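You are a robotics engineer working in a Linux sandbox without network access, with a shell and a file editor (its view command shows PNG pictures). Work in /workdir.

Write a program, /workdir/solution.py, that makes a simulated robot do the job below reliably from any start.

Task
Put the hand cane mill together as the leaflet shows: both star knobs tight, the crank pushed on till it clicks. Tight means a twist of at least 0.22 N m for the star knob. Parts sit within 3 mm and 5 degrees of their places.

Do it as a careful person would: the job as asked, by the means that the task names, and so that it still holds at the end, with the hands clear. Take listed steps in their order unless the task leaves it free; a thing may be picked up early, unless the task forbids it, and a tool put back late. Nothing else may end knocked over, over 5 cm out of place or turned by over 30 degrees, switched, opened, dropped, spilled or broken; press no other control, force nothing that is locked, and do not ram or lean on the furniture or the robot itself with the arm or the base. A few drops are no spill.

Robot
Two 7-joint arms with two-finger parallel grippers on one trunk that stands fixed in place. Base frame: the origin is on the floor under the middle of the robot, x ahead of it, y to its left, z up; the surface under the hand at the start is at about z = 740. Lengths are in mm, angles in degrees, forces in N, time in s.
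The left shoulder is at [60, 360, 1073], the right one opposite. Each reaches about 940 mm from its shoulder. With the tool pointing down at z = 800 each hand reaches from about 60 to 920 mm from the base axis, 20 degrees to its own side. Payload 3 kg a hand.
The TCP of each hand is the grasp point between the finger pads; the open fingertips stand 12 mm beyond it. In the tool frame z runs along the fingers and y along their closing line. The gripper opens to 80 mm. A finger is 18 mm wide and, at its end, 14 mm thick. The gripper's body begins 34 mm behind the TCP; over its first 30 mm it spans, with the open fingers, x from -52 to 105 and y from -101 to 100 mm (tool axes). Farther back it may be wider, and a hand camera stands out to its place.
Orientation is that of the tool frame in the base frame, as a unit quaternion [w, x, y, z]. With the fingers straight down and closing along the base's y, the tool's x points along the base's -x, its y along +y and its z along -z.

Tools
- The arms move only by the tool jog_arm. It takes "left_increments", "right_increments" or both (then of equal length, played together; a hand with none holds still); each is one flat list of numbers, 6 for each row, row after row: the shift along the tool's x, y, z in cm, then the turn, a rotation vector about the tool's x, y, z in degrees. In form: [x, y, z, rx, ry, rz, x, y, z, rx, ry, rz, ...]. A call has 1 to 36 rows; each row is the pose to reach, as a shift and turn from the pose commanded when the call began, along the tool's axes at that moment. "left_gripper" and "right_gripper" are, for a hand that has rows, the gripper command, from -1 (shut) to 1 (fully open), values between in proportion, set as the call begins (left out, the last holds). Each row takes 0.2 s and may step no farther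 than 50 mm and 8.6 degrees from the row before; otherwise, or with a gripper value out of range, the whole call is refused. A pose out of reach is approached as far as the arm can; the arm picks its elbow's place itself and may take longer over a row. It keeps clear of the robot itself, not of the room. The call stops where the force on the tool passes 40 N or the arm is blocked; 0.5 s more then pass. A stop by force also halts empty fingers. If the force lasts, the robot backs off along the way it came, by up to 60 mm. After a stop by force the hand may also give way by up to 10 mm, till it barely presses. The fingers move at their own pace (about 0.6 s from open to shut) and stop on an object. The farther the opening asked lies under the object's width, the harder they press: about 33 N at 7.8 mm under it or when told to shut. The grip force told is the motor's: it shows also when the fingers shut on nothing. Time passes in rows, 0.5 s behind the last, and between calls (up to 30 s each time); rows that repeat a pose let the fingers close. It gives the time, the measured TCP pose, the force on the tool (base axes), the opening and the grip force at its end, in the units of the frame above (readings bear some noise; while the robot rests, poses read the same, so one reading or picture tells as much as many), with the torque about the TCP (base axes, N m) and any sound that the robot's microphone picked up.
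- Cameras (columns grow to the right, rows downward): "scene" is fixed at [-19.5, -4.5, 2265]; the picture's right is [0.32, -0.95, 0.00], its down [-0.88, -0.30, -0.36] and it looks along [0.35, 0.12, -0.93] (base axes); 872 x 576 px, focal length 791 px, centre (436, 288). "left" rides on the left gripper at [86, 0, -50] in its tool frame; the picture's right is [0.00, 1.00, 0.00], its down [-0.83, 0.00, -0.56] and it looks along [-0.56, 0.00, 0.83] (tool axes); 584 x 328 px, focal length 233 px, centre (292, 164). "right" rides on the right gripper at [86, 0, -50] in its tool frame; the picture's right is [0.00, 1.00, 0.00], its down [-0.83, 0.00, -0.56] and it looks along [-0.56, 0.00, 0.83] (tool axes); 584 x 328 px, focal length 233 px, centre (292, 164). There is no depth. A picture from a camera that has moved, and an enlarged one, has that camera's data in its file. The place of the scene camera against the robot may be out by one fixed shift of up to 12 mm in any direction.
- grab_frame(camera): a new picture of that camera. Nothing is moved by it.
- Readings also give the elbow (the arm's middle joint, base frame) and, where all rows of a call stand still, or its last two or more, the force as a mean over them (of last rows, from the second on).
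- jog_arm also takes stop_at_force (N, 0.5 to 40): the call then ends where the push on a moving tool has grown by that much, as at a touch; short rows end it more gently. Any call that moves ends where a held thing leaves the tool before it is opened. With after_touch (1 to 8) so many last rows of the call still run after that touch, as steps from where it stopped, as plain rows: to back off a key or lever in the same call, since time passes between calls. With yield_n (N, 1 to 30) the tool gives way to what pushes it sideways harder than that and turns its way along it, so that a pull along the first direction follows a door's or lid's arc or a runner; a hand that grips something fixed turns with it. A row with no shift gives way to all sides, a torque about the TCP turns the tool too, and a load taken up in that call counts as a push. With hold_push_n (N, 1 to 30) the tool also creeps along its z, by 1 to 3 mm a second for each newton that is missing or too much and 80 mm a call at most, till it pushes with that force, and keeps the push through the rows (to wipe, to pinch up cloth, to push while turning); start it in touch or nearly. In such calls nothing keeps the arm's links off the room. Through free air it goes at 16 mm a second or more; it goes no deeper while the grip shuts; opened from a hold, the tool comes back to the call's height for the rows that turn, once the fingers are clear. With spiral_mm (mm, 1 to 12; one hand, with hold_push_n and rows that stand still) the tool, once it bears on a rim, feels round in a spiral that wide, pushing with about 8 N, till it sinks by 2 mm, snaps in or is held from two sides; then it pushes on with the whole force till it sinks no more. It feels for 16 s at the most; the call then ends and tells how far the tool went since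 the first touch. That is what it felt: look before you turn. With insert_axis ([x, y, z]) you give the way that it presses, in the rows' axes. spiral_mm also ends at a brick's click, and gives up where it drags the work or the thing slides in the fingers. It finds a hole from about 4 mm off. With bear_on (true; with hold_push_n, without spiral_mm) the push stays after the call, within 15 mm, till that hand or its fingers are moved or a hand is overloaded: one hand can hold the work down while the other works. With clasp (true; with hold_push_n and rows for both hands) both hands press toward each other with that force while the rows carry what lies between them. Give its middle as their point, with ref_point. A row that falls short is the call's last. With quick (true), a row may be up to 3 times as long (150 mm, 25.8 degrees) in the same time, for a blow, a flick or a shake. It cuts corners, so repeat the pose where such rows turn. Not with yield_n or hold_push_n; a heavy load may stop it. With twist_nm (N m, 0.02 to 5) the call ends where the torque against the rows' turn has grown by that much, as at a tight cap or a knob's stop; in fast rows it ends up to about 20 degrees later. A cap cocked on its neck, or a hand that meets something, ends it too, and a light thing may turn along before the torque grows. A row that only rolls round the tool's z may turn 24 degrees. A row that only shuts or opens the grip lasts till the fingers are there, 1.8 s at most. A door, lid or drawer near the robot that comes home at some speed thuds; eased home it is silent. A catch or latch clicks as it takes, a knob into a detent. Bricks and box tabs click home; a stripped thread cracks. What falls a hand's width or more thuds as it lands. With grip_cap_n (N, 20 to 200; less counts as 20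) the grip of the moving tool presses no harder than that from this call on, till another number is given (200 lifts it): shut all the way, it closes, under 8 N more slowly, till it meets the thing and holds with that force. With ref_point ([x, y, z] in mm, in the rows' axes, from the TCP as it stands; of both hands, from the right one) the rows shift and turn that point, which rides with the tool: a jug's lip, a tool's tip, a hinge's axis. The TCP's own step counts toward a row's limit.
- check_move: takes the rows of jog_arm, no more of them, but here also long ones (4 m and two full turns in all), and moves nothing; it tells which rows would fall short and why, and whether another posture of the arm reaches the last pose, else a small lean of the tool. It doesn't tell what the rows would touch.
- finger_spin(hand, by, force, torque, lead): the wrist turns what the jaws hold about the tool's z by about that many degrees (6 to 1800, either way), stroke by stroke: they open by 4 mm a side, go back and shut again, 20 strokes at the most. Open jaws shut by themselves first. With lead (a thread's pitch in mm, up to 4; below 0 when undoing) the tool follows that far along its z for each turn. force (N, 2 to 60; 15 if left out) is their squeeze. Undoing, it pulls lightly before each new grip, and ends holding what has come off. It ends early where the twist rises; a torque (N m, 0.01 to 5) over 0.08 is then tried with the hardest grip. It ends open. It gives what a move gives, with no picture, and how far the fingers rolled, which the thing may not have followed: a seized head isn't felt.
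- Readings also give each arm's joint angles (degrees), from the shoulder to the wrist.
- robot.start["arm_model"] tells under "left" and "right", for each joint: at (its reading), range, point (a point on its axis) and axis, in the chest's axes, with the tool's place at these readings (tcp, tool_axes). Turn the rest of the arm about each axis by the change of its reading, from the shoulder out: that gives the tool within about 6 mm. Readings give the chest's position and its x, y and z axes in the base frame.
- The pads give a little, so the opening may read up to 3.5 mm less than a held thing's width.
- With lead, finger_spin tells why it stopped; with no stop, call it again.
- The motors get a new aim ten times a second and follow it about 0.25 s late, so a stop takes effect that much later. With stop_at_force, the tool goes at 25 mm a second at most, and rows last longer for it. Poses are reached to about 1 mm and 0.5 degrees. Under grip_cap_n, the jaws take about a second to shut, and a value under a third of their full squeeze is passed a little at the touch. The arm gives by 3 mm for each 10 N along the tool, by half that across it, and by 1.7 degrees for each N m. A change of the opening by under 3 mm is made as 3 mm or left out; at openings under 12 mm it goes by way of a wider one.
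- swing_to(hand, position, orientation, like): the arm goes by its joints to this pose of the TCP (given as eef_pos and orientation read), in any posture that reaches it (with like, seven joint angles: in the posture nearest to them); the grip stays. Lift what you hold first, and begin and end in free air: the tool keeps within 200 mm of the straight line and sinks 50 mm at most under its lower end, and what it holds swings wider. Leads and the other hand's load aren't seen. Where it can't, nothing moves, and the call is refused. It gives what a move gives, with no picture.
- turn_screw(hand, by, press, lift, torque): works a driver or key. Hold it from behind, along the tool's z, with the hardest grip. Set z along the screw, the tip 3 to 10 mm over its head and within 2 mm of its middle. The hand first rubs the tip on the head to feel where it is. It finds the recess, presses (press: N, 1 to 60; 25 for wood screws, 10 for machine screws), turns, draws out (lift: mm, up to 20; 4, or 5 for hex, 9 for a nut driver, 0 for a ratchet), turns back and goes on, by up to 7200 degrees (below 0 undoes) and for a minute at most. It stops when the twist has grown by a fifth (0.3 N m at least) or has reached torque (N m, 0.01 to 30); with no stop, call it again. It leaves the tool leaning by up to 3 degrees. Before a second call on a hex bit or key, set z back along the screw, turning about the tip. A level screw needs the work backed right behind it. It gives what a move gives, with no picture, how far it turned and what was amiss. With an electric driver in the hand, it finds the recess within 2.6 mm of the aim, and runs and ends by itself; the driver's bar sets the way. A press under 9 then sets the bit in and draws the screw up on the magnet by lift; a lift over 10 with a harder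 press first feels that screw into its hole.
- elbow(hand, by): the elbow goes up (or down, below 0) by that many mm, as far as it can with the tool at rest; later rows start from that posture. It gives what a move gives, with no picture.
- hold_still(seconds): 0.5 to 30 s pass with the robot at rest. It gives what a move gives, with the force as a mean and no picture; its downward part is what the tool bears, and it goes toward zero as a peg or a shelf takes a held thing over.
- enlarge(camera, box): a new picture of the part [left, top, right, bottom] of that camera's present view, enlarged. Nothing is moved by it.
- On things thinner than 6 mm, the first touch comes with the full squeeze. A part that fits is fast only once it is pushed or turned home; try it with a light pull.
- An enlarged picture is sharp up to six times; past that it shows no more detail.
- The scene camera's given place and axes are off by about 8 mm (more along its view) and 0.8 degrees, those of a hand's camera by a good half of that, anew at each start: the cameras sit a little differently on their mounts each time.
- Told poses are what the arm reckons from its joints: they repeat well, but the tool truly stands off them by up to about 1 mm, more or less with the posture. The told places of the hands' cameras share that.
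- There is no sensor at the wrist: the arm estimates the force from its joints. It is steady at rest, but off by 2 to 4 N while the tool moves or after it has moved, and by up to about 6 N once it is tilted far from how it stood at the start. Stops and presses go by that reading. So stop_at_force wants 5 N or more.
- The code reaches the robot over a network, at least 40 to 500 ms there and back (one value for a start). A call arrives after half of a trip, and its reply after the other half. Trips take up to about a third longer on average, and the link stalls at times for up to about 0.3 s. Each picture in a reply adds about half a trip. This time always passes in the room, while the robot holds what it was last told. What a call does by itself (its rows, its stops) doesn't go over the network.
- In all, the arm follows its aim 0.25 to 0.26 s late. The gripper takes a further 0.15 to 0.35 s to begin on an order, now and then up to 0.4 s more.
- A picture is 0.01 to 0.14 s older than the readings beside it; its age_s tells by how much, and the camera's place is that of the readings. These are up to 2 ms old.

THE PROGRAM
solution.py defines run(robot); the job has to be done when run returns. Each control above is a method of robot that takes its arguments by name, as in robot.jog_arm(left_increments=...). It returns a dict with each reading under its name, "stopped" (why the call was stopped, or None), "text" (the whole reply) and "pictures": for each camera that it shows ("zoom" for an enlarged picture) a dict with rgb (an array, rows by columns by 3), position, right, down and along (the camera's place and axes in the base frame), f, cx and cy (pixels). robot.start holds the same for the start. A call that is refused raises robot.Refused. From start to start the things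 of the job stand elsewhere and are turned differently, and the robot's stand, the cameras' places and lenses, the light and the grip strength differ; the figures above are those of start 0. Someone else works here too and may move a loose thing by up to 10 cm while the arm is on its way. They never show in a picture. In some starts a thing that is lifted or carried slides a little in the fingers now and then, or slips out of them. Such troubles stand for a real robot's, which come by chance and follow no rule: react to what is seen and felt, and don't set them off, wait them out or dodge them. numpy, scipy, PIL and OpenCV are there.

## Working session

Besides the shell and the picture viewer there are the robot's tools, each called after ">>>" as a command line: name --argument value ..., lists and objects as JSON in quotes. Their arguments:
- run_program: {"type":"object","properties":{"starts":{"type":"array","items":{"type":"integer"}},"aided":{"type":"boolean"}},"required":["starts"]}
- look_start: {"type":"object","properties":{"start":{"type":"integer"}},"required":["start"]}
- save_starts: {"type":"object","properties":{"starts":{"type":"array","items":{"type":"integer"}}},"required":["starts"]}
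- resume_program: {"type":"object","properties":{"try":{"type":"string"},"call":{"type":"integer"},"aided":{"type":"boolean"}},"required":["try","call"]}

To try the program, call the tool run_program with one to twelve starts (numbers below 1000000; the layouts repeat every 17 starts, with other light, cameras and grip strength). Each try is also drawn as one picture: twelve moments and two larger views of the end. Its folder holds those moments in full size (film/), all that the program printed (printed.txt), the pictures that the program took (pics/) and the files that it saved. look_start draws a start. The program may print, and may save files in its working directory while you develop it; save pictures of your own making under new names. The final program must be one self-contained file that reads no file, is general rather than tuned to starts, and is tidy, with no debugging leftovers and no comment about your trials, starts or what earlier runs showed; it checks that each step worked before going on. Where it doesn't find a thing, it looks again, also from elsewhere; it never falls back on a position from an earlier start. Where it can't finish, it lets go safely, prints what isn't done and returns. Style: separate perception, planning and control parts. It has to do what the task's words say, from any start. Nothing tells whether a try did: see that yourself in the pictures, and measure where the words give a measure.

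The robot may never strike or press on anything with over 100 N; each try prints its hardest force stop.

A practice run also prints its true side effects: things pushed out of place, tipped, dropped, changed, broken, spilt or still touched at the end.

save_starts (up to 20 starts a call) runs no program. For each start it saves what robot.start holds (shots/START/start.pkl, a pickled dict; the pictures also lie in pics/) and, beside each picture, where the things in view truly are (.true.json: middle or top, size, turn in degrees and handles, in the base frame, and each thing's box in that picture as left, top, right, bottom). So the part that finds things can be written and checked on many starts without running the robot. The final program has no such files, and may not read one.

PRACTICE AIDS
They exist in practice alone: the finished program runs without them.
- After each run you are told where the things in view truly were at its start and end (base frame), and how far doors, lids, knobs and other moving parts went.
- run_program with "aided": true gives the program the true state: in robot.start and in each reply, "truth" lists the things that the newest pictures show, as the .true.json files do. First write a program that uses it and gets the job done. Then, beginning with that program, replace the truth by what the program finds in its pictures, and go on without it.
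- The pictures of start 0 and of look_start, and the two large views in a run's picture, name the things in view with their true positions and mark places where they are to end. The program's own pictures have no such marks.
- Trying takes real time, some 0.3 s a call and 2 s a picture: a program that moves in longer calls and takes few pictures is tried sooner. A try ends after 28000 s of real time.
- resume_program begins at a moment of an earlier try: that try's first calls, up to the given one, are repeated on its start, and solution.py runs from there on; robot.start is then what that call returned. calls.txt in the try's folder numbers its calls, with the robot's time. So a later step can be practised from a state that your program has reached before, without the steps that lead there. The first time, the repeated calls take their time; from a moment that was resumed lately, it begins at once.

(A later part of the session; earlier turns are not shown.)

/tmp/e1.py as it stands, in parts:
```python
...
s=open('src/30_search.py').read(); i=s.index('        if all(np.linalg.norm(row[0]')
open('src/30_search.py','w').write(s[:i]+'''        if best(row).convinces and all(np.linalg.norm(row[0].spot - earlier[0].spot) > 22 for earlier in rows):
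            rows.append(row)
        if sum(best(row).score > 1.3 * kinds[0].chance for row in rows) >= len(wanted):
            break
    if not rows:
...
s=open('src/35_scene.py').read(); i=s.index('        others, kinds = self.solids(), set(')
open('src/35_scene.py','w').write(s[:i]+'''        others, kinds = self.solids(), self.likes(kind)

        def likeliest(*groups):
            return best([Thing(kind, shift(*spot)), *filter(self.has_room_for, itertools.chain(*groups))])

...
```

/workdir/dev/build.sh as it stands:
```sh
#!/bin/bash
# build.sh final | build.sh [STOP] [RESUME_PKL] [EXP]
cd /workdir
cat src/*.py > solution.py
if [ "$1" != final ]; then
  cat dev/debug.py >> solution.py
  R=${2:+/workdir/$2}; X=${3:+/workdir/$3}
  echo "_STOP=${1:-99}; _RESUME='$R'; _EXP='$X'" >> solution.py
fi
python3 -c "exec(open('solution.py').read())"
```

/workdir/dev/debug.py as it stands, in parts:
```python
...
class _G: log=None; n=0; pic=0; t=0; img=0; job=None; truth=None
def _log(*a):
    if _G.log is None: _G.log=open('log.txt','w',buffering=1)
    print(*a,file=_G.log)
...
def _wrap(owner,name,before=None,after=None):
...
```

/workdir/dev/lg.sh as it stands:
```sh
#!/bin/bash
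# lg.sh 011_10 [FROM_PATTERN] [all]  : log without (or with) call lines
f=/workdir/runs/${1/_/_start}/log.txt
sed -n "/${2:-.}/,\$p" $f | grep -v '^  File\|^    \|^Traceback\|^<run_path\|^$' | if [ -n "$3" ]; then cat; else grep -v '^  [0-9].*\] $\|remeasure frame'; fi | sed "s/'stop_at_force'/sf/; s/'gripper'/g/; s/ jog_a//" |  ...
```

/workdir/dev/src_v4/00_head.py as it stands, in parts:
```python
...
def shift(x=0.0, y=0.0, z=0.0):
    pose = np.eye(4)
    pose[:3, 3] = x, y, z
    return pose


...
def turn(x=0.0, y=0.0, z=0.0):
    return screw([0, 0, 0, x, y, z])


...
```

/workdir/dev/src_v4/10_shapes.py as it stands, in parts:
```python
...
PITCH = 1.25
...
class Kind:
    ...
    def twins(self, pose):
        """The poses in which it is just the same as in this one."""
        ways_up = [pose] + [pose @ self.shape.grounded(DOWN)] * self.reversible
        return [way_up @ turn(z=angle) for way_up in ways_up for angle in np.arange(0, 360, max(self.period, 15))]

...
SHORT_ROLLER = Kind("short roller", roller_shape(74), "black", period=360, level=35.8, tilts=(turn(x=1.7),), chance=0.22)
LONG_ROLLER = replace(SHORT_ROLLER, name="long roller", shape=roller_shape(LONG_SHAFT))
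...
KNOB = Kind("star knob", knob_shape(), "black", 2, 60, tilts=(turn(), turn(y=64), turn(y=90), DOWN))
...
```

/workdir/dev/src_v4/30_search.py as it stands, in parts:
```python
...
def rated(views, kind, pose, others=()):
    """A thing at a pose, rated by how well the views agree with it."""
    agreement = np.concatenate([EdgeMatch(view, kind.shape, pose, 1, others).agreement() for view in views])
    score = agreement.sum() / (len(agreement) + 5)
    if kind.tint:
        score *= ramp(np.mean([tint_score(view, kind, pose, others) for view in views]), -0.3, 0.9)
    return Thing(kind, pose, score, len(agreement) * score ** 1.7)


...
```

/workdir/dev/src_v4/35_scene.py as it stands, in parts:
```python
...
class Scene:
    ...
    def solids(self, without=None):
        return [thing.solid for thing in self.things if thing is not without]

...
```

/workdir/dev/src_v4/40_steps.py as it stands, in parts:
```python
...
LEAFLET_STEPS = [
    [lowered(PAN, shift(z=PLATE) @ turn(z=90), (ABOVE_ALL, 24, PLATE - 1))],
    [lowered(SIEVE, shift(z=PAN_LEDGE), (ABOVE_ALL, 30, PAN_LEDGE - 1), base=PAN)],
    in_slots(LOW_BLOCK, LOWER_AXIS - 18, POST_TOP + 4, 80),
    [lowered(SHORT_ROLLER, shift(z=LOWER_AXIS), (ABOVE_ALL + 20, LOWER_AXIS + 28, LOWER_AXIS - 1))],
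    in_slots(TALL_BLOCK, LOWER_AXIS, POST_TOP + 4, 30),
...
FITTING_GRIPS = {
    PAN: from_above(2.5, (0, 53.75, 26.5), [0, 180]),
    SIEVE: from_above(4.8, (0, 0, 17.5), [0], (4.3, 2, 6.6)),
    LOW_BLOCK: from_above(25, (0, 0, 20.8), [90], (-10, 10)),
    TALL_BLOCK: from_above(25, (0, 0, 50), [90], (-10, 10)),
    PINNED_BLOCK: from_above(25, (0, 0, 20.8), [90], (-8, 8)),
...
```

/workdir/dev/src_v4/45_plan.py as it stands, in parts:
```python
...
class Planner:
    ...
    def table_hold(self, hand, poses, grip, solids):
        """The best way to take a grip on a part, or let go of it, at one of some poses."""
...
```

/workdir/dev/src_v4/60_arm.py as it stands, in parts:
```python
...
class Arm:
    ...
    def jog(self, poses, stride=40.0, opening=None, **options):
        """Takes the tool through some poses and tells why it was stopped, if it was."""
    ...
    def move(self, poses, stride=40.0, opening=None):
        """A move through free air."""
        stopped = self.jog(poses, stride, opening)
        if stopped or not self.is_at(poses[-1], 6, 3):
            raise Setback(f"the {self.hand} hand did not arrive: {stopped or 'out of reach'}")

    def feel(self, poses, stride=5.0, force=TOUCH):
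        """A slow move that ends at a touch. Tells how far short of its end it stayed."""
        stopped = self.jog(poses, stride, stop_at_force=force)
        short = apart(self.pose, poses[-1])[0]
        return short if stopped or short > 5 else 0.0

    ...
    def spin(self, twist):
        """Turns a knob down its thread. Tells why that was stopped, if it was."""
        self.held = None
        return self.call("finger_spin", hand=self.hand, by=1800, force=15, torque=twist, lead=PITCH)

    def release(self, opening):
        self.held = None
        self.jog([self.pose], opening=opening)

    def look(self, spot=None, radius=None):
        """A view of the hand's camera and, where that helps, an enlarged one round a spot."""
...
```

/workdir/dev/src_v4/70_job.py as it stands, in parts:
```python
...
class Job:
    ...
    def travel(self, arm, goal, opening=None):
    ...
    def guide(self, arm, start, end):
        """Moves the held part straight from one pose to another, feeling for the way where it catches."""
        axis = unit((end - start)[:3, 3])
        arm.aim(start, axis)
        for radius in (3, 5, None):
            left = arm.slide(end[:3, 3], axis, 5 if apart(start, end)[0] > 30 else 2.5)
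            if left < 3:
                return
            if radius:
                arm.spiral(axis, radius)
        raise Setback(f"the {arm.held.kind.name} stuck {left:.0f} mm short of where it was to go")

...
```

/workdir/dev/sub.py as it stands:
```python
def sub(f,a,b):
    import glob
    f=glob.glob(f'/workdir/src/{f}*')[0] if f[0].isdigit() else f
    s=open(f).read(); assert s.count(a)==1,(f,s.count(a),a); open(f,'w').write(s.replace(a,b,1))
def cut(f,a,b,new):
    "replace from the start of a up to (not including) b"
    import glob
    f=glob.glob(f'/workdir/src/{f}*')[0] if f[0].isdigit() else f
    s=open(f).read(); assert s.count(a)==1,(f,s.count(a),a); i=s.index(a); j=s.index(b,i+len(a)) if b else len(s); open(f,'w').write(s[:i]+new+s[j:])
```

```bash
cd /workdir && W=170 dev/lg.sh 037_30 | sed -n '/STEP 3 /,/STEP 4 /p' | grep -v "^remeasure"; W=170 dev/lg.sh 037_22 | sed -n '/STEP 3 /,/STEP 4 /p' | grep -v "^remeasure"; W=210 dev/lg.sh 037_24 | sed -n '/STEP 9 /,/STEP 10 /p' | grep -v "^remeasure" | sed -E 's/ q \[[^]]*\]//'
```

```text
==== STEP 3 short roller call 247 t 463.8
identify short  [607 449 776] True short  0.47 [627 376 774] up [0.34 0.00 0.94] truth-est [-0.1 1.2 1.8] tilt 90 <25>
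PLAN long roller left MOVE from [713 391] to [450 573 763] cost 2+3 w 43.6 lean 0
inspect long r  0.44 [-2.5 0.5 0.0 0.0 0.0 0.1] truth-est [-0.7 0.9 0.2] tilt 90 <26>
held long r 0.44 [-0.2 -0.2 -0.1 0.0 0.3 -0.0] truth-est [-0.0 1.8 -0.3] tilt 92 <27>
!! SETBACK the short roller lies where no hand can get at it
refresh left new short roller [630 376 776] 0.53 up [0.0 -0.0 1.0] truth-est [-2.6 1.1 0.2] tilt 90
identify short  [607 449 776] True short  0.40 [627 376 776] up [0.00 0.00 1.00] truth-est [-0.0 1.3 0.2] tilt 90 <28>
PLAN short roller left seat from [630 366] to [549 87 812] cost 2+0 w 43.6 lean 0
inspect short   0.47 [0.3 -0.0 0.0 -0.2 180.0 0.0] truth-est [-0.3 1.2 0.2] tilt 90 <29>
identify short  [604 449 776] True short  0.45 [627 376 774] up [-0.62 0.01 0.79] truth-est [0.1 1.3 2.2] tilt 90 <30>
!! SETBACK the short roller lies where no hand can get at it
refresh left new short roller [629 376 776] 0.51 up [0.0 -0.0 1.0] truth-est [-2.5 1.0 0.2] tilt 90
identify short  [607 449 776] True short  0.47 [627 376 774] up [-0.15 0.00 0.99] truth-est [-0.0 1.1 1.8] tilt 90 <31>
PLAN short roller left seat from [630 367] to [549 87 812] cost 3+0 w 43.6 lean 9
inspect short   0.36 [0.4 -0.3 0.1 0.7 -180.0 0.1] truth-est [-0.4 1.4 1.8] tilt 90 <32>
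identify short  [605 449 775] True short  0.46 [627 376 774] up [-0.34 0.00 0.94] truth-est [-0.2 1.0 2.3] tilt 90 <33>
!! SETBACK the short roller lies where no hand can get at it
refresh left new short roller [630 376 776] 0.52 up [0.0 -0.0 1.0] truth-est [-2.9 0.6 0.2] tilt 90
identify short  [607 449 776] True short  0.37 [627 376 776] up [0.00 0.00 1.00] truth-est [-0.1 1.4 0.2] tilt 90 <34>
PLAN short roller left seat from [630 366] to [549 87 812] cost 4+0 w 43.6 lean 0
inspect short   0.46 [0.3 0.3 0.0 0.0 180.0 0.0] truth-est [-0.3 1.1 0.2] tilt 90 <35>
identify short  [604 449 776] True short  0.38 [627 376 776] up [0.00 0.00 1.00] truth-est [-0.0 1.4 0.2] tilt 90 <36>
PLAN short roller left seat from [630 366] to [549 87 812] cost 6+0 w 43.6 lean 0
inspect short   0.53 [0.2 0.4 0.0 -0.0 180.0 0.0] truth-est [-0.2 1.0 0.2] tilt 90 <37>
identify short  [604 449 776] True short  0.39 [627 376 776] up [0.00 0.00 1.00] truth-est [-0.0 1.2 0.2] tilt 90 <38>
PLAN short roller left seat from [630 366] to [549 87 812] cost 8+0 w 43.6 lean 0
inspect short   0.53 [0.4 0.0 0.0 0.5 180.0 -0.0] truth-est [-0.5 1.0 0.2] tilt 90 <39>
identify short  [604 449 776] True short  0.44 [627 376 774] up [0.62 0.00 0.79] truth-est [-0.0 1.2 2.0] tilt 90 <40>
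!! SETBACK the short roller lies where no hand can get at it
refresh left new short roller [629 376 776] 0.50 up [0.0 -0.0 1.0] truth-est [-2.4 0.8 0.2] tilt 90
identify short  [607 449 776] True short  0.47 [627 376 774] up [-0.14 0.00 0.99] truth-est [0.1 1.2 1.9] tilt 90 <41>
PLAN short roller left seat from [630 366] to [549 87 812] cost 5+0 w 43.6 lean 8
inspect short   0.35 [0.5 -0.2 0.1 -0.1 0.0 0.4] truth-est [-0.4 1.2 1.9] tilt 90 <42>
held short  0.53 [0.3 0.1 -1.6 0.0 0.3 0.4] truth-est [-0.5 0.7 0.0] tilt 90 <43>
held short  0.34 [-0.1 -0.0 -0.2 0.0 -0.1 -0.1] truth-est [-0.0 0.9 0.0] tilt 89 <44>
  446 962s l n12 {sf: 8.0} [549.0 90.0 813.2] F [-0 -0 -3] M [-0.02 0.07 0.01] w 42.5 q [1 30 27 124 -25 31 -48] ## {'stopped': "stopped in row 12 (left hand): TOUCH"}
confirm short  True 0.43 vis 0.91 [0.5 -0.8 -0.0 0.1 0.0 -0.2] truth-est [-0.3 0.9 0.5] tilt 90 <45>
==== STEP 4 tall bearing block call 450 t 966.9
==== STEP 3 short roller call 213 t 353.9
identify short  [667 468 776] True short  0.35 [695 396 776] up [0.00 -0.00 -1.00] truth-est [-0.8 0.3 0.2] tilt 90 <24>
PLAN long roller left MOVE from [779 417] to [478 543 763] cost 2+3 w 43.6 lean 0
inspect long r  0.37 [-3.0 -0.3 0.0 0.0 0.0 0.2] truth-est [-0.4 0.3 0.2] tilt 90 <25>
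held long r 0.47 [-0.1 -0.0 -0.4 -0.0 0.1 -0.0] truth-est [-0.8 0.6 -0.2] tilt 91 <26>
!! SETBACK the short roller lies where no hand can get at it
refresh scene new short roller [694 396 776] 0.41 up [0.0 -0.0 1.0] truth-est [-0.1 -0.2 0.2] tilt 90
identify short  [667 468 776] True short  0.42 [694 395 774] up [0.10 0.01 0.99] truth-est [-0.1 0.5 2.2] tilt 90 <27>
PLAN short roller left seat from [698 386] to [622 179 811] cost 3+0 w 43.6 lean 6
inspect short   0.39 [0.2 -0.8 -0.0 -0.0 -0.0 -0.2] truth-est [-0.6 1.2 2.2] tilt 90 <28>
held short  0.41 [0.6 0.0 -2.9 -0.0 -0.5 -0.2] truth-est [0.1 0.8 -0.4] tilt 90 <29>
held short  0.31 [0.0 -0.0 -0.0 -0.0 -0.0 -0.0] truth-est [0.4 0.9 -0.4] tilt 90 <30>
  257 462s l n12 {sf: 8.0} [621.6 182.7 819.7] F [-0 1 -5] M [-0.16 0.07 -0.10] w 42.2 q [18 29 -0 119 -1 32 -67] ## {'stopped': "stopped in row 10 (left hand): TOUCH"}
  258 468s l n3 {'hold_push_n': 8.0, 'spiral_mm': 3, 'insert_axis': [-0.012500348694056976, -0.007689300008576331, 0.9998923021745418]} [622.7 184.8 812.1] F [-1 0 -0] M 
confirm short  True 0.47 vis 0.89 [0.3 2.1 0.0 0.0 0.0 0.3] truth-est [0.5 0.7 0.6] tilt 90 <31>
==== STEP 4 tall bearing block call 263 t 474.1
==== STEP 9 star knob call 672 t 1272.5
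PLAN star knob left seat from [487 -306] to [558 -8 904] cost 3+0 w 32.5 lean 0
inspect star k  0.63 [-0.3 -0.1 -0.0 -0.0 -0.0 -0.1] truth-est [0.0 -0.8 0.0] tilt 0 <77>
held star k 0.70 [-0.3 -0.3 -0.1 -0.1 -0.2 0.1] truth-est [-0.2 -0.1 0.1] tilt 1 <78>
held star k 0.64 [-0.1 0.1 0.1 -0.1 0.0 0.0] truth-est [-0.0 -0.1 0.5] tilt 0 <79>
  697 1317s l n5 {sf: 8.0} [558.5 -6.7 935.9] F [1 -0 0] M [0.01 0.08 0.08] w 33.8 ## {'stopped': "stopped in row 5 (left hand): TOUCH"}
  698 1385s l finge n0 {'by': 1800, 'force': 15, 'torque': 0.45, 'lead': 1.25} [558.2 -7.8 932.0] F [1 1 -1] M [-0.15 -0.03 -0.04] w 51.9 ## {'fingers rolled': 1070.0, 'strokes': 7}
  699 1451s l finge n0 {'by': 1800, 'force': 15, 'torque': 0.45, 'lead': 1.25} [558.3 -7.4 929.5] F [2 1 0] M [-0.04 0.21 0.01] w 52.6 ## {'fingers rolled': 900.0, 'strokes': 6}
  700 1500s l finge n0 {'by': 1800, 'force': 15, 'torque': 0.45, 'lead': 1.25} [558.3 -7.6 929.2] F [1 1 0] M [-0.09 0.02 0.09] w 51.6 ## {'stopped': 'the twist at the wrist rose to 
confirm star k True 0.63 vis 0.95 [0.4 0.3 0.1 -0.0 0.0 43.8] truth-est [-0.4 -0.1 1.4] tilt 0 <80>
PLAN star knob right MOVE from [665 -54] to [600 -210 740] cost 4+4 w 32.5 lean 12
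inspect star k  0.59 [0.1 0.4 -0.0 -0.0 -0.0 -0.2] truth-est [-0.4 0.7 0.0] tilt 0 <81>
held star k 0.64 [-0.5 0.1 -0.0 -0.0 0.2 0.0] truth-est [-1.0 0.1 0.2] tilt 0 <82>
PLAN star knob right seat from [600 -210] to [596 110 904] cost 2+0 w 32.5 lean 0
inspect star k  0.56 [-0.3 -0.9 -0.0 -0.0 -0.0 0.3] truth-est [-0.3 0.6 0.0] tilt 0 <83>
held star k 0.66 [-0.5 -0.0 -0.3 -0.0 0.4 -0.0] truth-est [-0.1 0.7 0.1] tilt 1 <84>
held star k 0.60 [-0.2 0.0 0.1 0.0 0.2 -0.0] truth-est [-0.7 0.2 -0.0] tilt 0 <85>
  756 1603s r n3 {'hold_push_n': 8.0, 'spiral_mm': 3, 'insert_axis': [0.015789862088877508, -0.0010094407316112142, 0.9998748228076467]} [595.9 109.9 937.7] F [-1 2 1] M [-0.27 -0.02 -0.15] w 33.4 q [26 38 19 8
  758 1609s r n3 {'hold_push_n': 8.0, 'spiral_mm': 5, 'insert_axis': [0.018617277345921602, -0.0009614162848327436, 0.9998262212319456]} [595.9 109.8 937.7] F [-0 2 2] M [-0.25 0.00 -0.16] w 33.4 q [26 38 19 86
!! SETBACK the star knob stuck 3 mm short of where it was to go
held star k 0.69 [-0.1 0.1 0.2 -0.0 0.1 0.0] truth-est [-0.3 0.2 0.5] tilt 1 <86>
PLAN star knob right seat from [599 -211] to [596 110 904] cost 2+0 w 32.5 lean 0
inspect star k  0.72 [0.6 -0.1 -0.0 -0.0 0.0 -0.1] truth-est [-0.9 0.4 0.0] tilt 0 <87>
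held star k 0.66 [-0.4 -0.1 -0.1 -0.0 0.4 -0.0] truth-est [0.1 0.4 -0.4] tilt 0 <88>
held star k 0.61 [-0.4 0.1 0.6 0.0 0.2 -3.7] truth-est [-0.5 -0.4 0.1] tilt 0 <89>
  794 1736s r finge n0 {'by': 1800, 'force': 15, 'torque': 0.45, 'lead': 1.25} [596.2 109.6 935.3] F [-2 1 -1] M [-0.17 -0.23 -0.07] w 51.4 ## {'fingers rolled': 1060.0, 'strokes': 7}
  795 1802s r finge n0 {'by': 1800, 'force': 15, 'torque': 0.45, 'lead': 1.25} [595.7 110.2 932.5] F [-1 0 -1] M [0.03 -0.03 -0.08] w 51.4 ## {'fingers rolled': 890.0, 'strokes': 6}
  796 1839s r finge n0 {'by': 1800, 'force': 15, 'torque': 0.45, 'lead': 1.25} [595.9 110.7 931.2] F [-1 -1 1] M [-0.01 -0.07 0.01] w 51.0 ## {'stopped': 'the twist at the wrist rose 
confirm star k True 0.66 vis 0.98 [-0.1 0.0 0.1 -0.0 -0.0 40.9] truth-est [-0.2 -0.4 1.4] tilt 0 <90>
==== STEP 10 gear cover call 800 t 1841.6
```

```bash
cd /workdir && cat > dev/t.py <<'E'
from sub import *
sub('30','''    """A thing at a pose, rated by how well the views agree with it."""
''','''    """A thing at a pose, rated by how well the views agree with it. A roller counts as not rolled."""
    if kind in (SHORT_ROLLER, LONG_ROLLER):
        pose = pose @ turn(y=np.degrees(np.arctan2(pose[2, 0], pose[2, 2])))
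''')
sub('70','            if left < 3:\n','            if left < (3 + PITCH if arm.held.kind is KNOB else 3):\n')
E
dev/py dev/t.py; ls runs/037_start25/state*; cat > dev/x4.py <<'E'
for seat in LEAFLET_STEPS[9]:
    knob=job.filled[seat]; arm=job.arms['left']; grip=FITTING_GRIPS[KNOB][0]
    hold=job.planner.table_hold('left',KNOB.twins(knob.pose),grip,job.scene.solids(knob)); tool=hold.pose@grip.pose
    job.travel(arm,shift(z=65)@tool,hold.opening); _log('ARRIVED',_G.truth and [(x['name'],x['centre'],x['yaw']) for x in _G.truth if 'knob' in x['name']])
    for tq in (0.22,0.3):
        arm.look(); _log('BEFORE',[(x['centre'],x['yaw']) for x in _G.truth if 'knob' in x['name']])
        arm.feel([tool]); arm.jog([arm.pose],opening=0); _log('SPIN',tq,arm.spin(tq),arm.reply.get('fingers rolled')); arm.release(46); arm.move([shift(z=65)@tool],15)
        arm.look(); _log('AFTER',[(x['centre'],x['yaw']) for x in _G.truth if 'knob' in x['name']])
E
f=$(ls runs/037_start25/state10*); bash dev/build.sh 99 $f dev/x4.py; echo $f
```

```text
runs/037_start25/state00_c55.pkl
runs/037_start25/state01_c78.pkl
runs/037_start25/state02_c96.pkl
runs/037_start25/state03_c148.pkl
runs/037_start25/state04_c173.pkl
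runs/037_start25/state05_c215.pkl
runs/037_start25/state06_c237.pkl
runs/037_start25/state07_c304.pkl
runs/037_start25/state08_c357.pkl
runs/037_start25/state09_c381.pkl
runs/037_start25/state10_c458.pkl
runs/037_start25/state11_c505.pkl
runs/037_start25/state10_c458.pkl
```

```bash
cd /workdir && cat > dev/x4.py <<'E'
def _retest(r,b,job,step):
    if step[0].kind is not KNOB: return
    def knobs(): return [(x['centre'],x['yaw']) for x in _G.truth or [] if 'knob' in x['name']]
    for seat in [s for s in job.filled if s.kind is KNOB]:
        knob=job.filled[seat]; arm=job.arms['left']; grip=FITTING_GRIPS[KNOB][0]
        hold=job.planner.table_hold('left',KNOB.twins(knob.pose),grip,job.scene.solids(knob)); tool=hold.pose@grip.pose
        job.travel(arm,shift(z=65)@tool,hold.opening)
        arm.look(); a=knobs()
        arm.feel([tool]); arm.jog([arm.pose],opening=0); s=arm.spin(0.25); n=arm.reply.get('fingers rolled'); arm.release(46); arm.move([shift(z=65)@arm.pose],15)
        arm.look(); _log('RETEST',s,n,a,knobs())
_wrap(Job,'do_step',None,_retest)
E
bash dev/build.sh 99 "" dev/x4.py
```

```text
(no output)
```

>>> run_program --starts '[21,26,27,28,29,31,32,33,35,44]' --aided true

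```text
start 21: the program ran to its end; ended at 1665 s after 689 calls; force stops 0; side effects: none; picture: runs/038_start21/film.png
truly, at the start (base frame, mm): juice pan middle [398.0, 294.0, 752.0], turned -125.0 degrees; pulp sieve middle [399.0, 507.0, 750.0], turned -83.0 degrees; low bearing block middle [710.0, 1.0, 749.0], turned 170.0 degrees; tall bearing block middle [592.0, -77.0, 764.0], turned -3.0 degrees; pinned bearing block middle [300.0, 170.0, 755.0], turned 109.0 degrees; rubber buffer middle [505.0, 43.0, 748.0], turned -41.0 degrees; low bearing block middle [429.0, 181.0, 749.0], turned -27.0 degrees; tall bearing block middle [577.0, 44.0, 764.0], turned 86.0 degrees; pinned bearing block middle [597.0, -10.0, 755.0], turned 147.0 degrees; rubber buffer middle [789.0, -161.0, 748.0], turned 115.0 degrees; short roller middle [654.0, 399.0, 776.0], turned -1.0 degrees; long roller middle [737.0, 384.0, 776.0], turned -1.0 degrees; bridge plate middle [682.0, 184.0, 759.0], turned -76.0 degrees; gear cover middle [684.0, 585.0, 811.0], turned -40.0 degrees; star knob middle [488.0, -35.0, 754.0], turned 118.0 degrees; star knob middle [480.0, -192.0, 754.0], turned -105.0 degrees
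truly, at the end (base frame, mm): juice pan middle [534.0, 163.0, 762.0], turned -91.0 degrees; pulp sieve middle [535.0, 162.0, 772.0], turned -91.0 degrees; tall bearing block middle [532.0, 106.0, 836.0], turned 89.0 degrees; pinned bearing block middle [534.0, 222.0, 876.0], turned 89.0 degrees; rubber buffer middle [534.0, 222.0, 887.0], turned 106.0 degrees; tall bearing block middle [534.0, 222.0, 836.0], turned 89.0 degrees; short roller middle [534.0, 176.0, 812.0], turned -1.0 degrees; long roller middle [533.0, 162.0, 861.0], turned 179.0 degrees; bridge plate middle [534.0, 163.0, 901.0], turned -91.0 degrees; gear cover middle [535.0, 255.0, 821.0], turned -91.0 degrees; star knob middle [511.0, 106.0, 920.0], turned 108.0 degrees; star knob middle [556.0, 221.0, 920.0], turned -11.0 degrees; crank middle [531.0, 38.0, 817.0], turned 1.0 degrees
The mill is put together.
filled 17 cpu 93 wall 1701 rss 211

start 26: the program ran to its end; ended at 14476 s after 7038 calls; force stops 0; side effects: mill buffer on the floor; picture: runs/038_start26/film.png
truly, at the start (base frame, mm): juice pan middle [546.0, 269.0, 752.0], turned -69.0 degrees; pulp sieve middle [474.0, 387.0, 750.0], turned -85.0 degrees; low bearing block middle [485.0, 59.0, 749.0], turned 5.0 degrees; tall bearing block middle [507.0, -277.0, 764.0], turned -44.0 degrees; pinned bearing block middle [671.0, -439.0, 755.0], turned 43.0 degrees; rubber buffer middle [493.0, 2.0, 748.0], turned 26.0 degrees; low bearing block middle [490.0, -92.0, 749.0], turned 122.0 degrees; tall bearing block middle [740.0, -181.0, 764.0], turned -143.0 degrees; pinned bearing block middle [891.0, -158.0, 755.0], turned -176.0 degrees; rubber buffer middle [628.0, -374.0, 748.0], turned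 65.0 degrees; short roller middle [701.0, 362.0, 776.0], turned -12.0 degrees; long roller middle [780.0, 331.0, 776.0], turned -12.0 degrees; bridge plate middle [770.0, 140.0, 759.0], turned -102.0 degrees; gear cover middle [456.0, 508.0, 811.0], turned -103.0 degrees; star knob middle [729.0, 1.0, 754.0], turned 120.0 degrees; star knob middle [666.0, -112.0, 754.0], turned 4.0 degrees
truly, at the end (base frame, mm): juice pan middle [607.0, 72.0, 762.0], turned -88.0 degrees; pulp sieve middle [607.0, 71.0, 772.0], turned 92.0 degrees; tall bearing block middle [610.0, 16.0, 836.0], turned 92.0 degrees; pinned bearing block middle [610.0, 16.0, 876.0], turned 92.0 degrees; rubber buffer middle [493.0, 2.0, 748.0], turned 26.0 degrees; pinned bearing block middle [606.0, 132.0, 876.0], turned -88.0 degrees; short roller middle [608.0, 85.0, 812.0], turned 2.0 degrees; long roller middle [608.0, 72.0, 861.0], turned 2.0 degrees; bridge plate middle [770.0, 140.0, 759.0], turned -102.0 degrees; gear cover middle [456.0, 508.0, 811.0], turned -103.0 degrees; star knob middle [729.0, 1.0, 754.0], turned 120.0 degrees; star knob middle [666.0, -112.0, 754.0], turned 4.0 degrees; crank middle [733.0, -303.0, 753.0], turned 15.0 degrees
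Stopped: a rubber buffer is nowhere to be seen.
Not fitted: rubber buffer, rubber buffer, bridge plate, star knob, star knob, gear cover, crank.
filled 10 cpu 2786 wall 11312 rss 312

start 27: the program ran to its end; ended at 1265 s after 530 calls; force stops 0; side effects: none; picture: runs/038_start27/film.png
truly, at the start (base frame, mm): juice pan middle [366.0, 216.0, 752.0], turned 161.0 degrees; pulp sieve middle [414.0, 492.0, 750.0], turned -74.0 degrees; low bearing block middle [635.0, 89.0, 749.0], turned -89.0 degrees; tall bearing block middle [685.0, 304.0, 764.0], turned 10.0 degrees; pinned bearing block middle [641.0, -314.0, 755.0], turned -174.0 degrees; rubber buffer middle [406.0, -70.0, 748.0], turned -53.0 degrees; low bearing block middle [622.0, -127.0, 749.0], turned -179.0 degrees; tall bearing block middle [527.0, -215.0, 764.0], turned 175.0 degrees; pinned bearing block middle [646.0, 25.0, 755.0], turned 89.0 degrees; rubber buffer middle [725.0, 1.0, 748.0], turned -100.0 degrees; short roller middle [605.0, 440.0, 776.0], turned 31.0 degrees; long roller middle [684.0, 472.0, 776.0], turned 31.0 degrees; bridge plate middle [741.0, 135.0, 759.0], turned -87.0 degrees; gear cover middle [724.0, 636.0, 811.0], turned 97.0 degrees; star knob middle [808.0, -169.0, 754.0], turned -124.0 degrees; star knob middle [450.0, -328.0, 754.0], turned 137.0 degrees
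truly, at the end (base frame, mm): juice pan middle [544.0, 199.0, 762.0], turned 96.0 degrees; pulp sieve middle [544.0, 199.0, 772.0], turned -84.0 degrees; pinned bearing block middle [537.0, 258.0, 876.0], turned -84.0 degrees; rubber buffer middle [536.0, 258.0, 887.0], turned -32.0 degrees; short roller middle [542.0, 210.0, 812.0], turned 6.0 degrees; long roller middle [543.0, 198.0, 861.0], turned -174.0 degrees; bridge plate middle [543.0, 199.0, 901.0], turned -84.0 degrees; gear cover middle [533.0, 291.0, 821.0], turned -84.0 degrees; star knob middle [528.0, 140.0, 920.0], turned -11.0 degrees; star knob middle [558.0, 259.0, 920.0], turned 118.0 degrees; crank middle [556.0, 75.0, 817.0], turned 11.0 degrees
The mill is put together.
filled 17 cpu 67 wall 1230 rss 212

start 28: the program ran to its end; ended at 1528 s after 633 calls; force stops 0; side effects: none; picture: runs/038_start28/film.png
truly, at the start (base frame, mm): juice pan middle [398.0, 272.0, 752.0], turned -67.0 degrees; pulp sieve middle [524.0, 490.0, 750.0], turned 11.0 degrees; low bearing block middle [656.0, -175.0, 749.0], turned 47.0 degrees; tall bearing block middle [543.0, -222.0, 764.0], turned 18.0 degrees; pinned bearing block middle [360.0, -144.0, 755.0], turned 116.0 degrees; rubber buffer middle [805.0, -303.0, 748.0], turned -51.0 degrees; low bearing block middle [443.0, -180.0, 749.0], turned 35.0 degrees; tall bearing block middle [551.0, -134.0, 764.0], turned 140.0 degrees; pinned bearing block middle [639.0, -277.0, 755.0], turned -28.0 degrees; rubber buffer middle [395.0, -295.0, 748.0], turned -148.0 degrees; short roller middle [652.0, 422.0, 776.0], turned -6.0 degrees; long roller middle [734.0, 400.0, 776.0], turned -6.0 degrees; bridge plate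 middle [709.0, 27.0, 759.0], turned -56.0 degrees; gear cover middle [635.0, 685.0, 811.0], turned 179.0 degrees; star knob middle [604.0, 9.0, 754.0], turned -177.0 degrees; star knob middle [528.0, -322.0, 754.0], turned 68.0 degrees
truly, at the end (base frame, mm): juice pan middle [565.0, 144.0, 762.0], turned -93.0 degrees; pulp sieve middle [565.0, 143.0, 772.0], turned -92.0 degrees; rubber buffer middle [567.0, 204.0, 887.0], turned 156.0 degrees; pinned bearing block middle [567.0, 204.0, 876.0], turned 87.0 degrees; short roller middle [565.0, 156.0, 812.0], turned -2.0 degrees; long roller middle [564.0, 144.0, 861.0], turned 177.0 degrees; bridge plate middle [565.0, 145.0, 901.0], turned -92.0 degrees; gear cover middle [569.0, 238.0, 821.0], turned -92.0 degrees; star knob middle [588.0, 202.0, 920.0], turned 157.0 degrees; star knob middle [541.0, 88.0, 920.0], turned 109.0 degrees; crank middle [559.0, 20.0, 817.0], turned -2.0 degrees
The mill is put together.
filled 17 cpu 84 wall 1460 rss 213

start 29: the program ran to its end; ended at 1444 s after 605 calls; force stops 0; side effects: none; picture: runs/038_start29/film.png
truly, at the start (base frame, mm): juice pan middle [501.0, 329.0, 752.0], turned -150.0 degrees; pulp sieve middle [585.0, 648.0, 750.0], turned -110.0 degrees; low bearing block middle [807.0, -242.0, 749.0], turned -158.0 degrees; tall bearing block middle [402.0, 71.0, 764.0], turned 46.0 degrees; pinned bearing block middle [716.0, -170.0, 755.0], turned -172.0 degrees; rubber buffer middle [553.0, -379.0, 748.0], turned 32.0 degrees; low bearing block middle [522.0, -199.0, 749.0], turned -28.0 degrees; tall bearing block middle [499.0, -127.0, 764.0], turned -150.0 degrees; pinned bearing block middle [452.0, -20.0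, 755.0], turned -88.0 degrees; rubber buffer middle [551.0, -314.0, 748.0], turned 133.0 degrees; short roller middle [634.0, 430.0, 776.0], turned -4.0 degrees; long roller middle [716.0, 410.0, 776.0], turned -4.0 degrees; bridge plate middle [706.0, 29.0, 759.0], turned -115.0 degrees; gear cover middle [790.0, 351.0, 811.0], turned -2.0 degrees; star knob middle [425.0, -281.0, 754.0], turned -104.0 degrees; star knob middle [416.0, -90.0, 754.0], turned 121.0 degrees
truly, at the end (base frame, mm): juice pan middle [553.0, 114.0, 762.0], turned 91.0 degrees; pulp sieve middle [554.0, 114.0, 772.0], turned 91.0 degrees; tall bearing block middle [551.0, 171.0, 836.0], turned 91.0 degrees; rubber buffer middle [551.0, 171.0, 887.0], turned -167.0 degrees; pinned bearing block middle [551.0, 171.0, 876.0], turned 91.0 degrees; short roller middle [552.0, 124.0, 812.0], turned 1.0 degrees; long roller middle [553.0, 112.0, 861.0], turned -179.0 degrees; bridge plate middle [552.0, 112.0, 901.0], turned -89.0 degrees; gear cover middle [550.0, 205.0, 821.0], turned -88.0 degrees; star knob middle [533.0, 54.0, 920.0], turned -69.0 degrees; star knob middle [573.0, 171.0, 920.0], turned 112.0 degrees; crank middle [556.0, -13.0, 817.0], turned 4.0 degrees
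The mill is put together.
filled 17 cpu 92 wall 1387 rss 205

start 31: the program ran to its end; ended at 1744 s after 655 calls; force stops 0; side effects: none; picture: runs/038_start31/film.png
truly, at the start (base frame, mm): juice pan middle [410.0, 290.0, 752.0], turned -122.0 degrees; pulp sieve middle [376.0, 546.0, 750.0], turned 66.0 degrees; low bearing block middle [497.0, 79.0, 749.0], turned -152.0 degrees; tall bearing block middle [849.0, -83.0, 764.0], turned -91.0 degrees; pinned bearing block middle [777.0, 47.0, 755.0], turned -176.0 degrees; rubber buffer middle [490.0, 191.0, 748.0], turned 152.0 degrees; low bearing block middle [502.0, -58.0, 749.0], turned -3.0 degrees; tall bearing block middle [680.0, 59.0, 764.0], turned 14.0 degrees; pinned bearing block middle [390.0, 111.0, 755.0], turned -161.0 degrees; rubber buffer middle [674.0, 129.0, 748.0], turned 52.0 degrees; short roller middle [637.0, 508.0, 776.0], turned -9.0 degrees; long roller middle [718.0, 482.0, 776.0], turned -9.0 degrees; bridge plate middle [755.0, 226.0, 759.0], turned -101.0 degrees; gear cover middle [800.0, 656.0, 811.0], turned 34.0 degrees; star knob middle [577.0, 71.0, 754.0], turned 137.0 degrees; star knob middle [601.0, -293.0, 754.0], turned -112.0 degrees
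truly, at the end (base frame, mm): juice pan middle [580.0, 233.0, 762.0], turned -87.0 degrees; pulp sieve middle [582.0, 232.0, 772.0], turned 93.0 degrees; pinned bearing block middle [577.0, 292.0, 876.0], turned 93.0 degrees; rubber buffer middle [577.0, 292.0, 887.0], turned 146.0 degrees; short roller middle [580.0, 244.0, 812.0], turned 4.0 degrees; long roller middle [581.0, 232.0, 861.0], turned -177.0 degrees; bridge plate middle [581.0, 233.0, 901.0], turned -87.0 degrees; gear cover middle [575.0, 326.0, 821.0], turned -86.0 degrees; star knob middle [563.0, 174.0, 920.0], turned 167.0 degrees; star knob middle [598.0, 293.0, 920.0], turned -140.0 degrees; crank middle [588.0, 108.0, 817.0], turned 48.0 degrees
The mill is put together.
filled 17 cpu 85 wall 1604 rss 211

start 32: the program ran to its end; ended at 1338 s after 553 calls; force stops 0; side effects: none; picture: runs/038_start32/film.png
truly, at the start (base frame, mm): juice pan middle [463.0, 275.0, 752.0], turned 17.0 degrees; pulp sieve middle [478.0, 526.0, 750.0], turned -120.0 degrees; low bearing block middle [718.0, 139.0, 749.0], turned 67.0 degrees; tall bearing block middle [675.0, 36.0, 764.0], turned -3.0 degrees; pinned bearing block middle [865.0, 225.0, 755.0], turned 16.0 degrees; rubber buffer middle [507.0, -330.0, 748.0], turned -33.0 degrees; low bearing block middle [725.0, -47.0, 749.0], turned 37.0 degrees; tall bearing block middle [586.0, -8.0, 764.0], turned 124.0 degrees; pinned bearing block middle [500.0, 48.0, 755.0], turned -91.0 degrees; rubber buffer middle [825.0, -124.0, 748.0], turned 73.0 degrees; short roller middle [716.0, 403.0, 776.0], turned -1.0 degrees; long roller middle [799.0, 389.0, 776.0], turned -1.0 degrees; bridge plate middle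 [777.0, 80.0, 759.0], turned -96.0 degrees; gear cover middle [838.0, 571.0, 811.0], turned -144.0 degrees; star knob middle [405.0, 124.0, 754.0], turned 3.0 degrees; star knob middle [705.0, -106.0, 754.0], turned -10.0 degrees
truly, at the end (base frame, mm): juice pan middle [623.0, 161.0, 762.0], turned -96.0 degrees; pulp sieve middle [622.0, 160.0, 772.0], turned 83.0 degrees; tall bearing block middle [618.0, 97.0, 836.0], turned 85.0 degrees; pinned bearing block middle [629.0, 213.0, 876.0], turned -95.0 degrees; pinned bearing block middle [618.0, 97.0, 876.0], turned -95.0 degrees; rubber buffer middle [629.0, 213.0, 887.0], turned -83.0 degrees; short roller middle [625.0, 165.0, 812.0], turned -5.0 degrees; long roller middle [623.0, 154.0, 861.0], turned 175.0 degrees; bridge plate middle [624.0, 155.0, 901.0], turned -95.0 degrees; gear cover middle [632.0, 247.0, 821.0], turned -95.0 degrees; star knob middle [650.0, 211.0, 920.0], turned 34.0 degrees; star knob middle [597.0, 99.0, 920.0], turned -19.0 degrees; crank middle [612.0, 30.0, 817.0], turned 173.0 degrees
The mill is put together.
filled 17 cpu 68 wall 1325 rss 205

start 33: the program ran to its end; ended at 1903 s after 821 calls; force stops 1, the hardest at 40 N; side effects: none; picture: runs/038_start33/film.png
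truly, at the start (base frame, mm): juice pan middle [466.0, 344.0, 752.0], turned 78.0 degrees; pulp sieve middle [484.0, 510.0, 750.0], turned -76.0 degrees; low bearing block middle [681.0, 25.0, 749.0], turned -70.0 degrees; tall bearing block middle [822.0, -72.0, 764.0], turned 76.0 degrees; pinned bearing block middle [435.0, 164.0, 755.0], turned 168.0 degrees; rubber buffer middle [456.0, -301.0, 748.0], turned 136.0 degrees; low bearing block middle [708.0, -79.0, 749.0], turned 96.0 degrees; tall bearing block middle [598.0, -22.0, 764.0], turned 126.0 degrees; pinned bearing block middle [721.0, -175.0, 755.0], turned -91.0 degrees; rubber buffer middle [653.0, -272.0, 748.0], turned 159.0 degrees; short roller middle [612.0, 475.0, 776.0], turned 15.0 degrees; long roller middle [697.0, 485.0, 776.0], turned 15.0 degrees; bridge plate middle [715.0, 196.0, 759.0], turned -66.0 degrees; gear cover middle [704.0, 684.0, 811.0], turned 67.0 degrees; star knob middle [595.0, -359.0, 754.0], turned 80.0 degrees; star knob middle [393.0, -5.0, 754.0], turned -143.0 degrees
truly, at the end (base frame, mm): juice pan middle [552.0, 168.0, 762.0], turned 93.0 degrees; pulp sieve middle [551.0, 168.0, 772.0], turned 93.0 degrees; short roller middle [551.0, 179.0, 812.0], turned 3.0 degrees; long roller middle [552.0, 167.0, 861.0], turned -177.0 degrees; bridge plate middle [552.0, 169.0, 901.0], turned -87.0 degrees; gear cover middle [547.0, 261.0, 821.0], turned -87.0 degrees; star knob middle [534.0, 110.0, 920.0], turned 115.0 degrees; star knob middle [570.0, 228.0, 920.0], turned -143.0 degrees; crank middle [558.0, 43.0, 817.0], turned 3.0 degrees
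The mill is put together.
filled 17 cpu 153 wall 1743 rss 218

start 35: the program ran to its end; ended at 1645 s after 676 calls; force stops 0; side effects: none; picture: runs/038_start35/film.png
truly, at the start (base frame, mm): juice pan middle [342.0, 282.0, 752.0], turned 118.0 degrees; pulp sieve middle [375.0, 444.0, 750.0], turned 60.0 degrees; low bearing block middle [634.0, -34.0, 749.0], turned -81.0 degrees; tall bearing block middle [492.0, -130.0, 764.0], turned 108.0 degrees; pinned bearing block middle [411.0, 114.0, 755.0], turned -169.0 degrees; rubber buffer middle [546.0, -139.0, 748.0], turned 92.0 degrees; low bearing block middle [507.0, -20.0, 749.0], turned -120.0 degrees; tall bearing block middle [608.0, -118.0, 764.0], turned -156.0 degrees; pinned bearing block middle [506.0, -353.0, 755.0], turned 80.0 degrees; rubber buffer middle [821.0, -197.0, 748.0], turned -139.0 degrees; short roller middle [532.0, 327.0, 776.0], turned -4.0 degrees; long roller middle [615.0, 309.0, 776.0], turned -4.0 degrees; bridge plate middle [688.0, 80.0, 759.0], turned -88.0 degrees; gear cover middle [722.0, 431.0, 811.0], turned -164.0 degrees; star knob middle [427.0, -407.0, 754.0], turned -103.0 degrees; star knob middle [700.0, -171.0, 754.0], turned -49.0 degrees
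truly, at the end (base frame, mm): juice pan middle [527.0, 80.0, 762.0], turned 92.0 degrees; pulp sieve middle [528.0, 79.0, 772.0], turned 92.0 degrees; tall bearing block middle [529.0, 24.0, 836.0], turned -89.0 degrees; pinned bearing block middle [526.0, 140.0, 876.0], turned 91.0 degrees; short roller middle [527.0, 93.0, 812.0], turned 1.0 degrees; long roller middle [528.0, 80.0, 861.0], turned -179.0 degrees; bridge plate middle [528.0, 80.0, 901.0], turned -89.0 degrees; gear cover middle [526.0, 174.0, 821.0], turned -89.0 degrees; star knob middle [507.0, 23.0, 920.0], turned -81.0 degrees; star knob middle [548.0, 140.0, 920.0], turned -14.0 degrees; crank middle [530.0, -45.0, 817.0], turned 2.0 degrees
The mill is put together.
filled 17 cpu 69 wall 1465 rss 178

start 44: the program ran to its end; ended at 1635 s after 672 calls; force stops 0; side effects: none; picture: runs/038_start44/film.png
truly, at the start (base frame, mm): juice pan middle [366.0, 215.0, 752.0], turned 161.0 degrees; pulp sieve middle [414.0, 492.0, 750.0], turned -74.0 degrees; low bearing block middle [635.0, 89.0, 749.0], turned -89.0 degrees; tall bearing block middle [685.0, 303.0, 764.0], turned 10.0 degrees; pinned bearing block middle [641.0, -314.0, 755.0], turned -174.0 degrees; rubber buffer middle [406.0, -70.0, 748.0], turned -53.0 degrees; low bearing block middle [622.0, -127.0, 749.0], turned -179.0 degrees; tall bearing block middle [527.0, -215.0, 764.0], turned 175.0 degrees; pinned bearing block middle [646.0, 25.0, 755.0], turned 89.0 degrees; rubber buffer middle [725.0, 1.0, 748.0], turned -100.0 degrees; short roller middle [605.0, 440.0, 776.0], turned 31.0 degrees; long roller middle [684.0, 471.0, 776.0], turned 31.0 degrees; bridge plate middle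 [741.0, 135.0, 759.0], turned -87.0 degrees; gear cover middle [725.0, 636.0, 811.0], turned 97.0 degrees; star knob middle [808.0, -169.0, 754.0], turned -124.0 degrees; star knob middle [450.0, -329.0, 754.0], turned 137.0 degrees
truly, at the end (base frame, mm): juice pan middle [543.0, 199.0, 762.0], turned 97.0 degrees; pulp sieve middle [544.0, 198.0, 772.0], turned -83.0 degrees; tall bearing block middle [549.0, 142.0, 836.0], turned 96.0 degrees; rubber buffer middle [536.0, 258.0, 887.0], turned -31.0 degrees; short roller middle [541.0, 210.0, 812.0], turned 6.0 degrees; long roller middle [543.0, 198.0, 861.0], turned -174.0 degrees; bridge plate middle [543.0, 200.0, 901.0], turned -85.0 degrees; gear cover middle [533.0, 292.0, 821.0], turned -84.0 degrees; star knob middle [528.0, 140.0, 920.0], turned -7.0 degrees; star knob middle [558.0, 259.0, 920.0], turned 118.0 degrees; crank middle [556.0, 74.0, 817.0], turned -176.0 degrees
The mill is put together.
filled 17 cpu 90 wall 1486 rss 187
```

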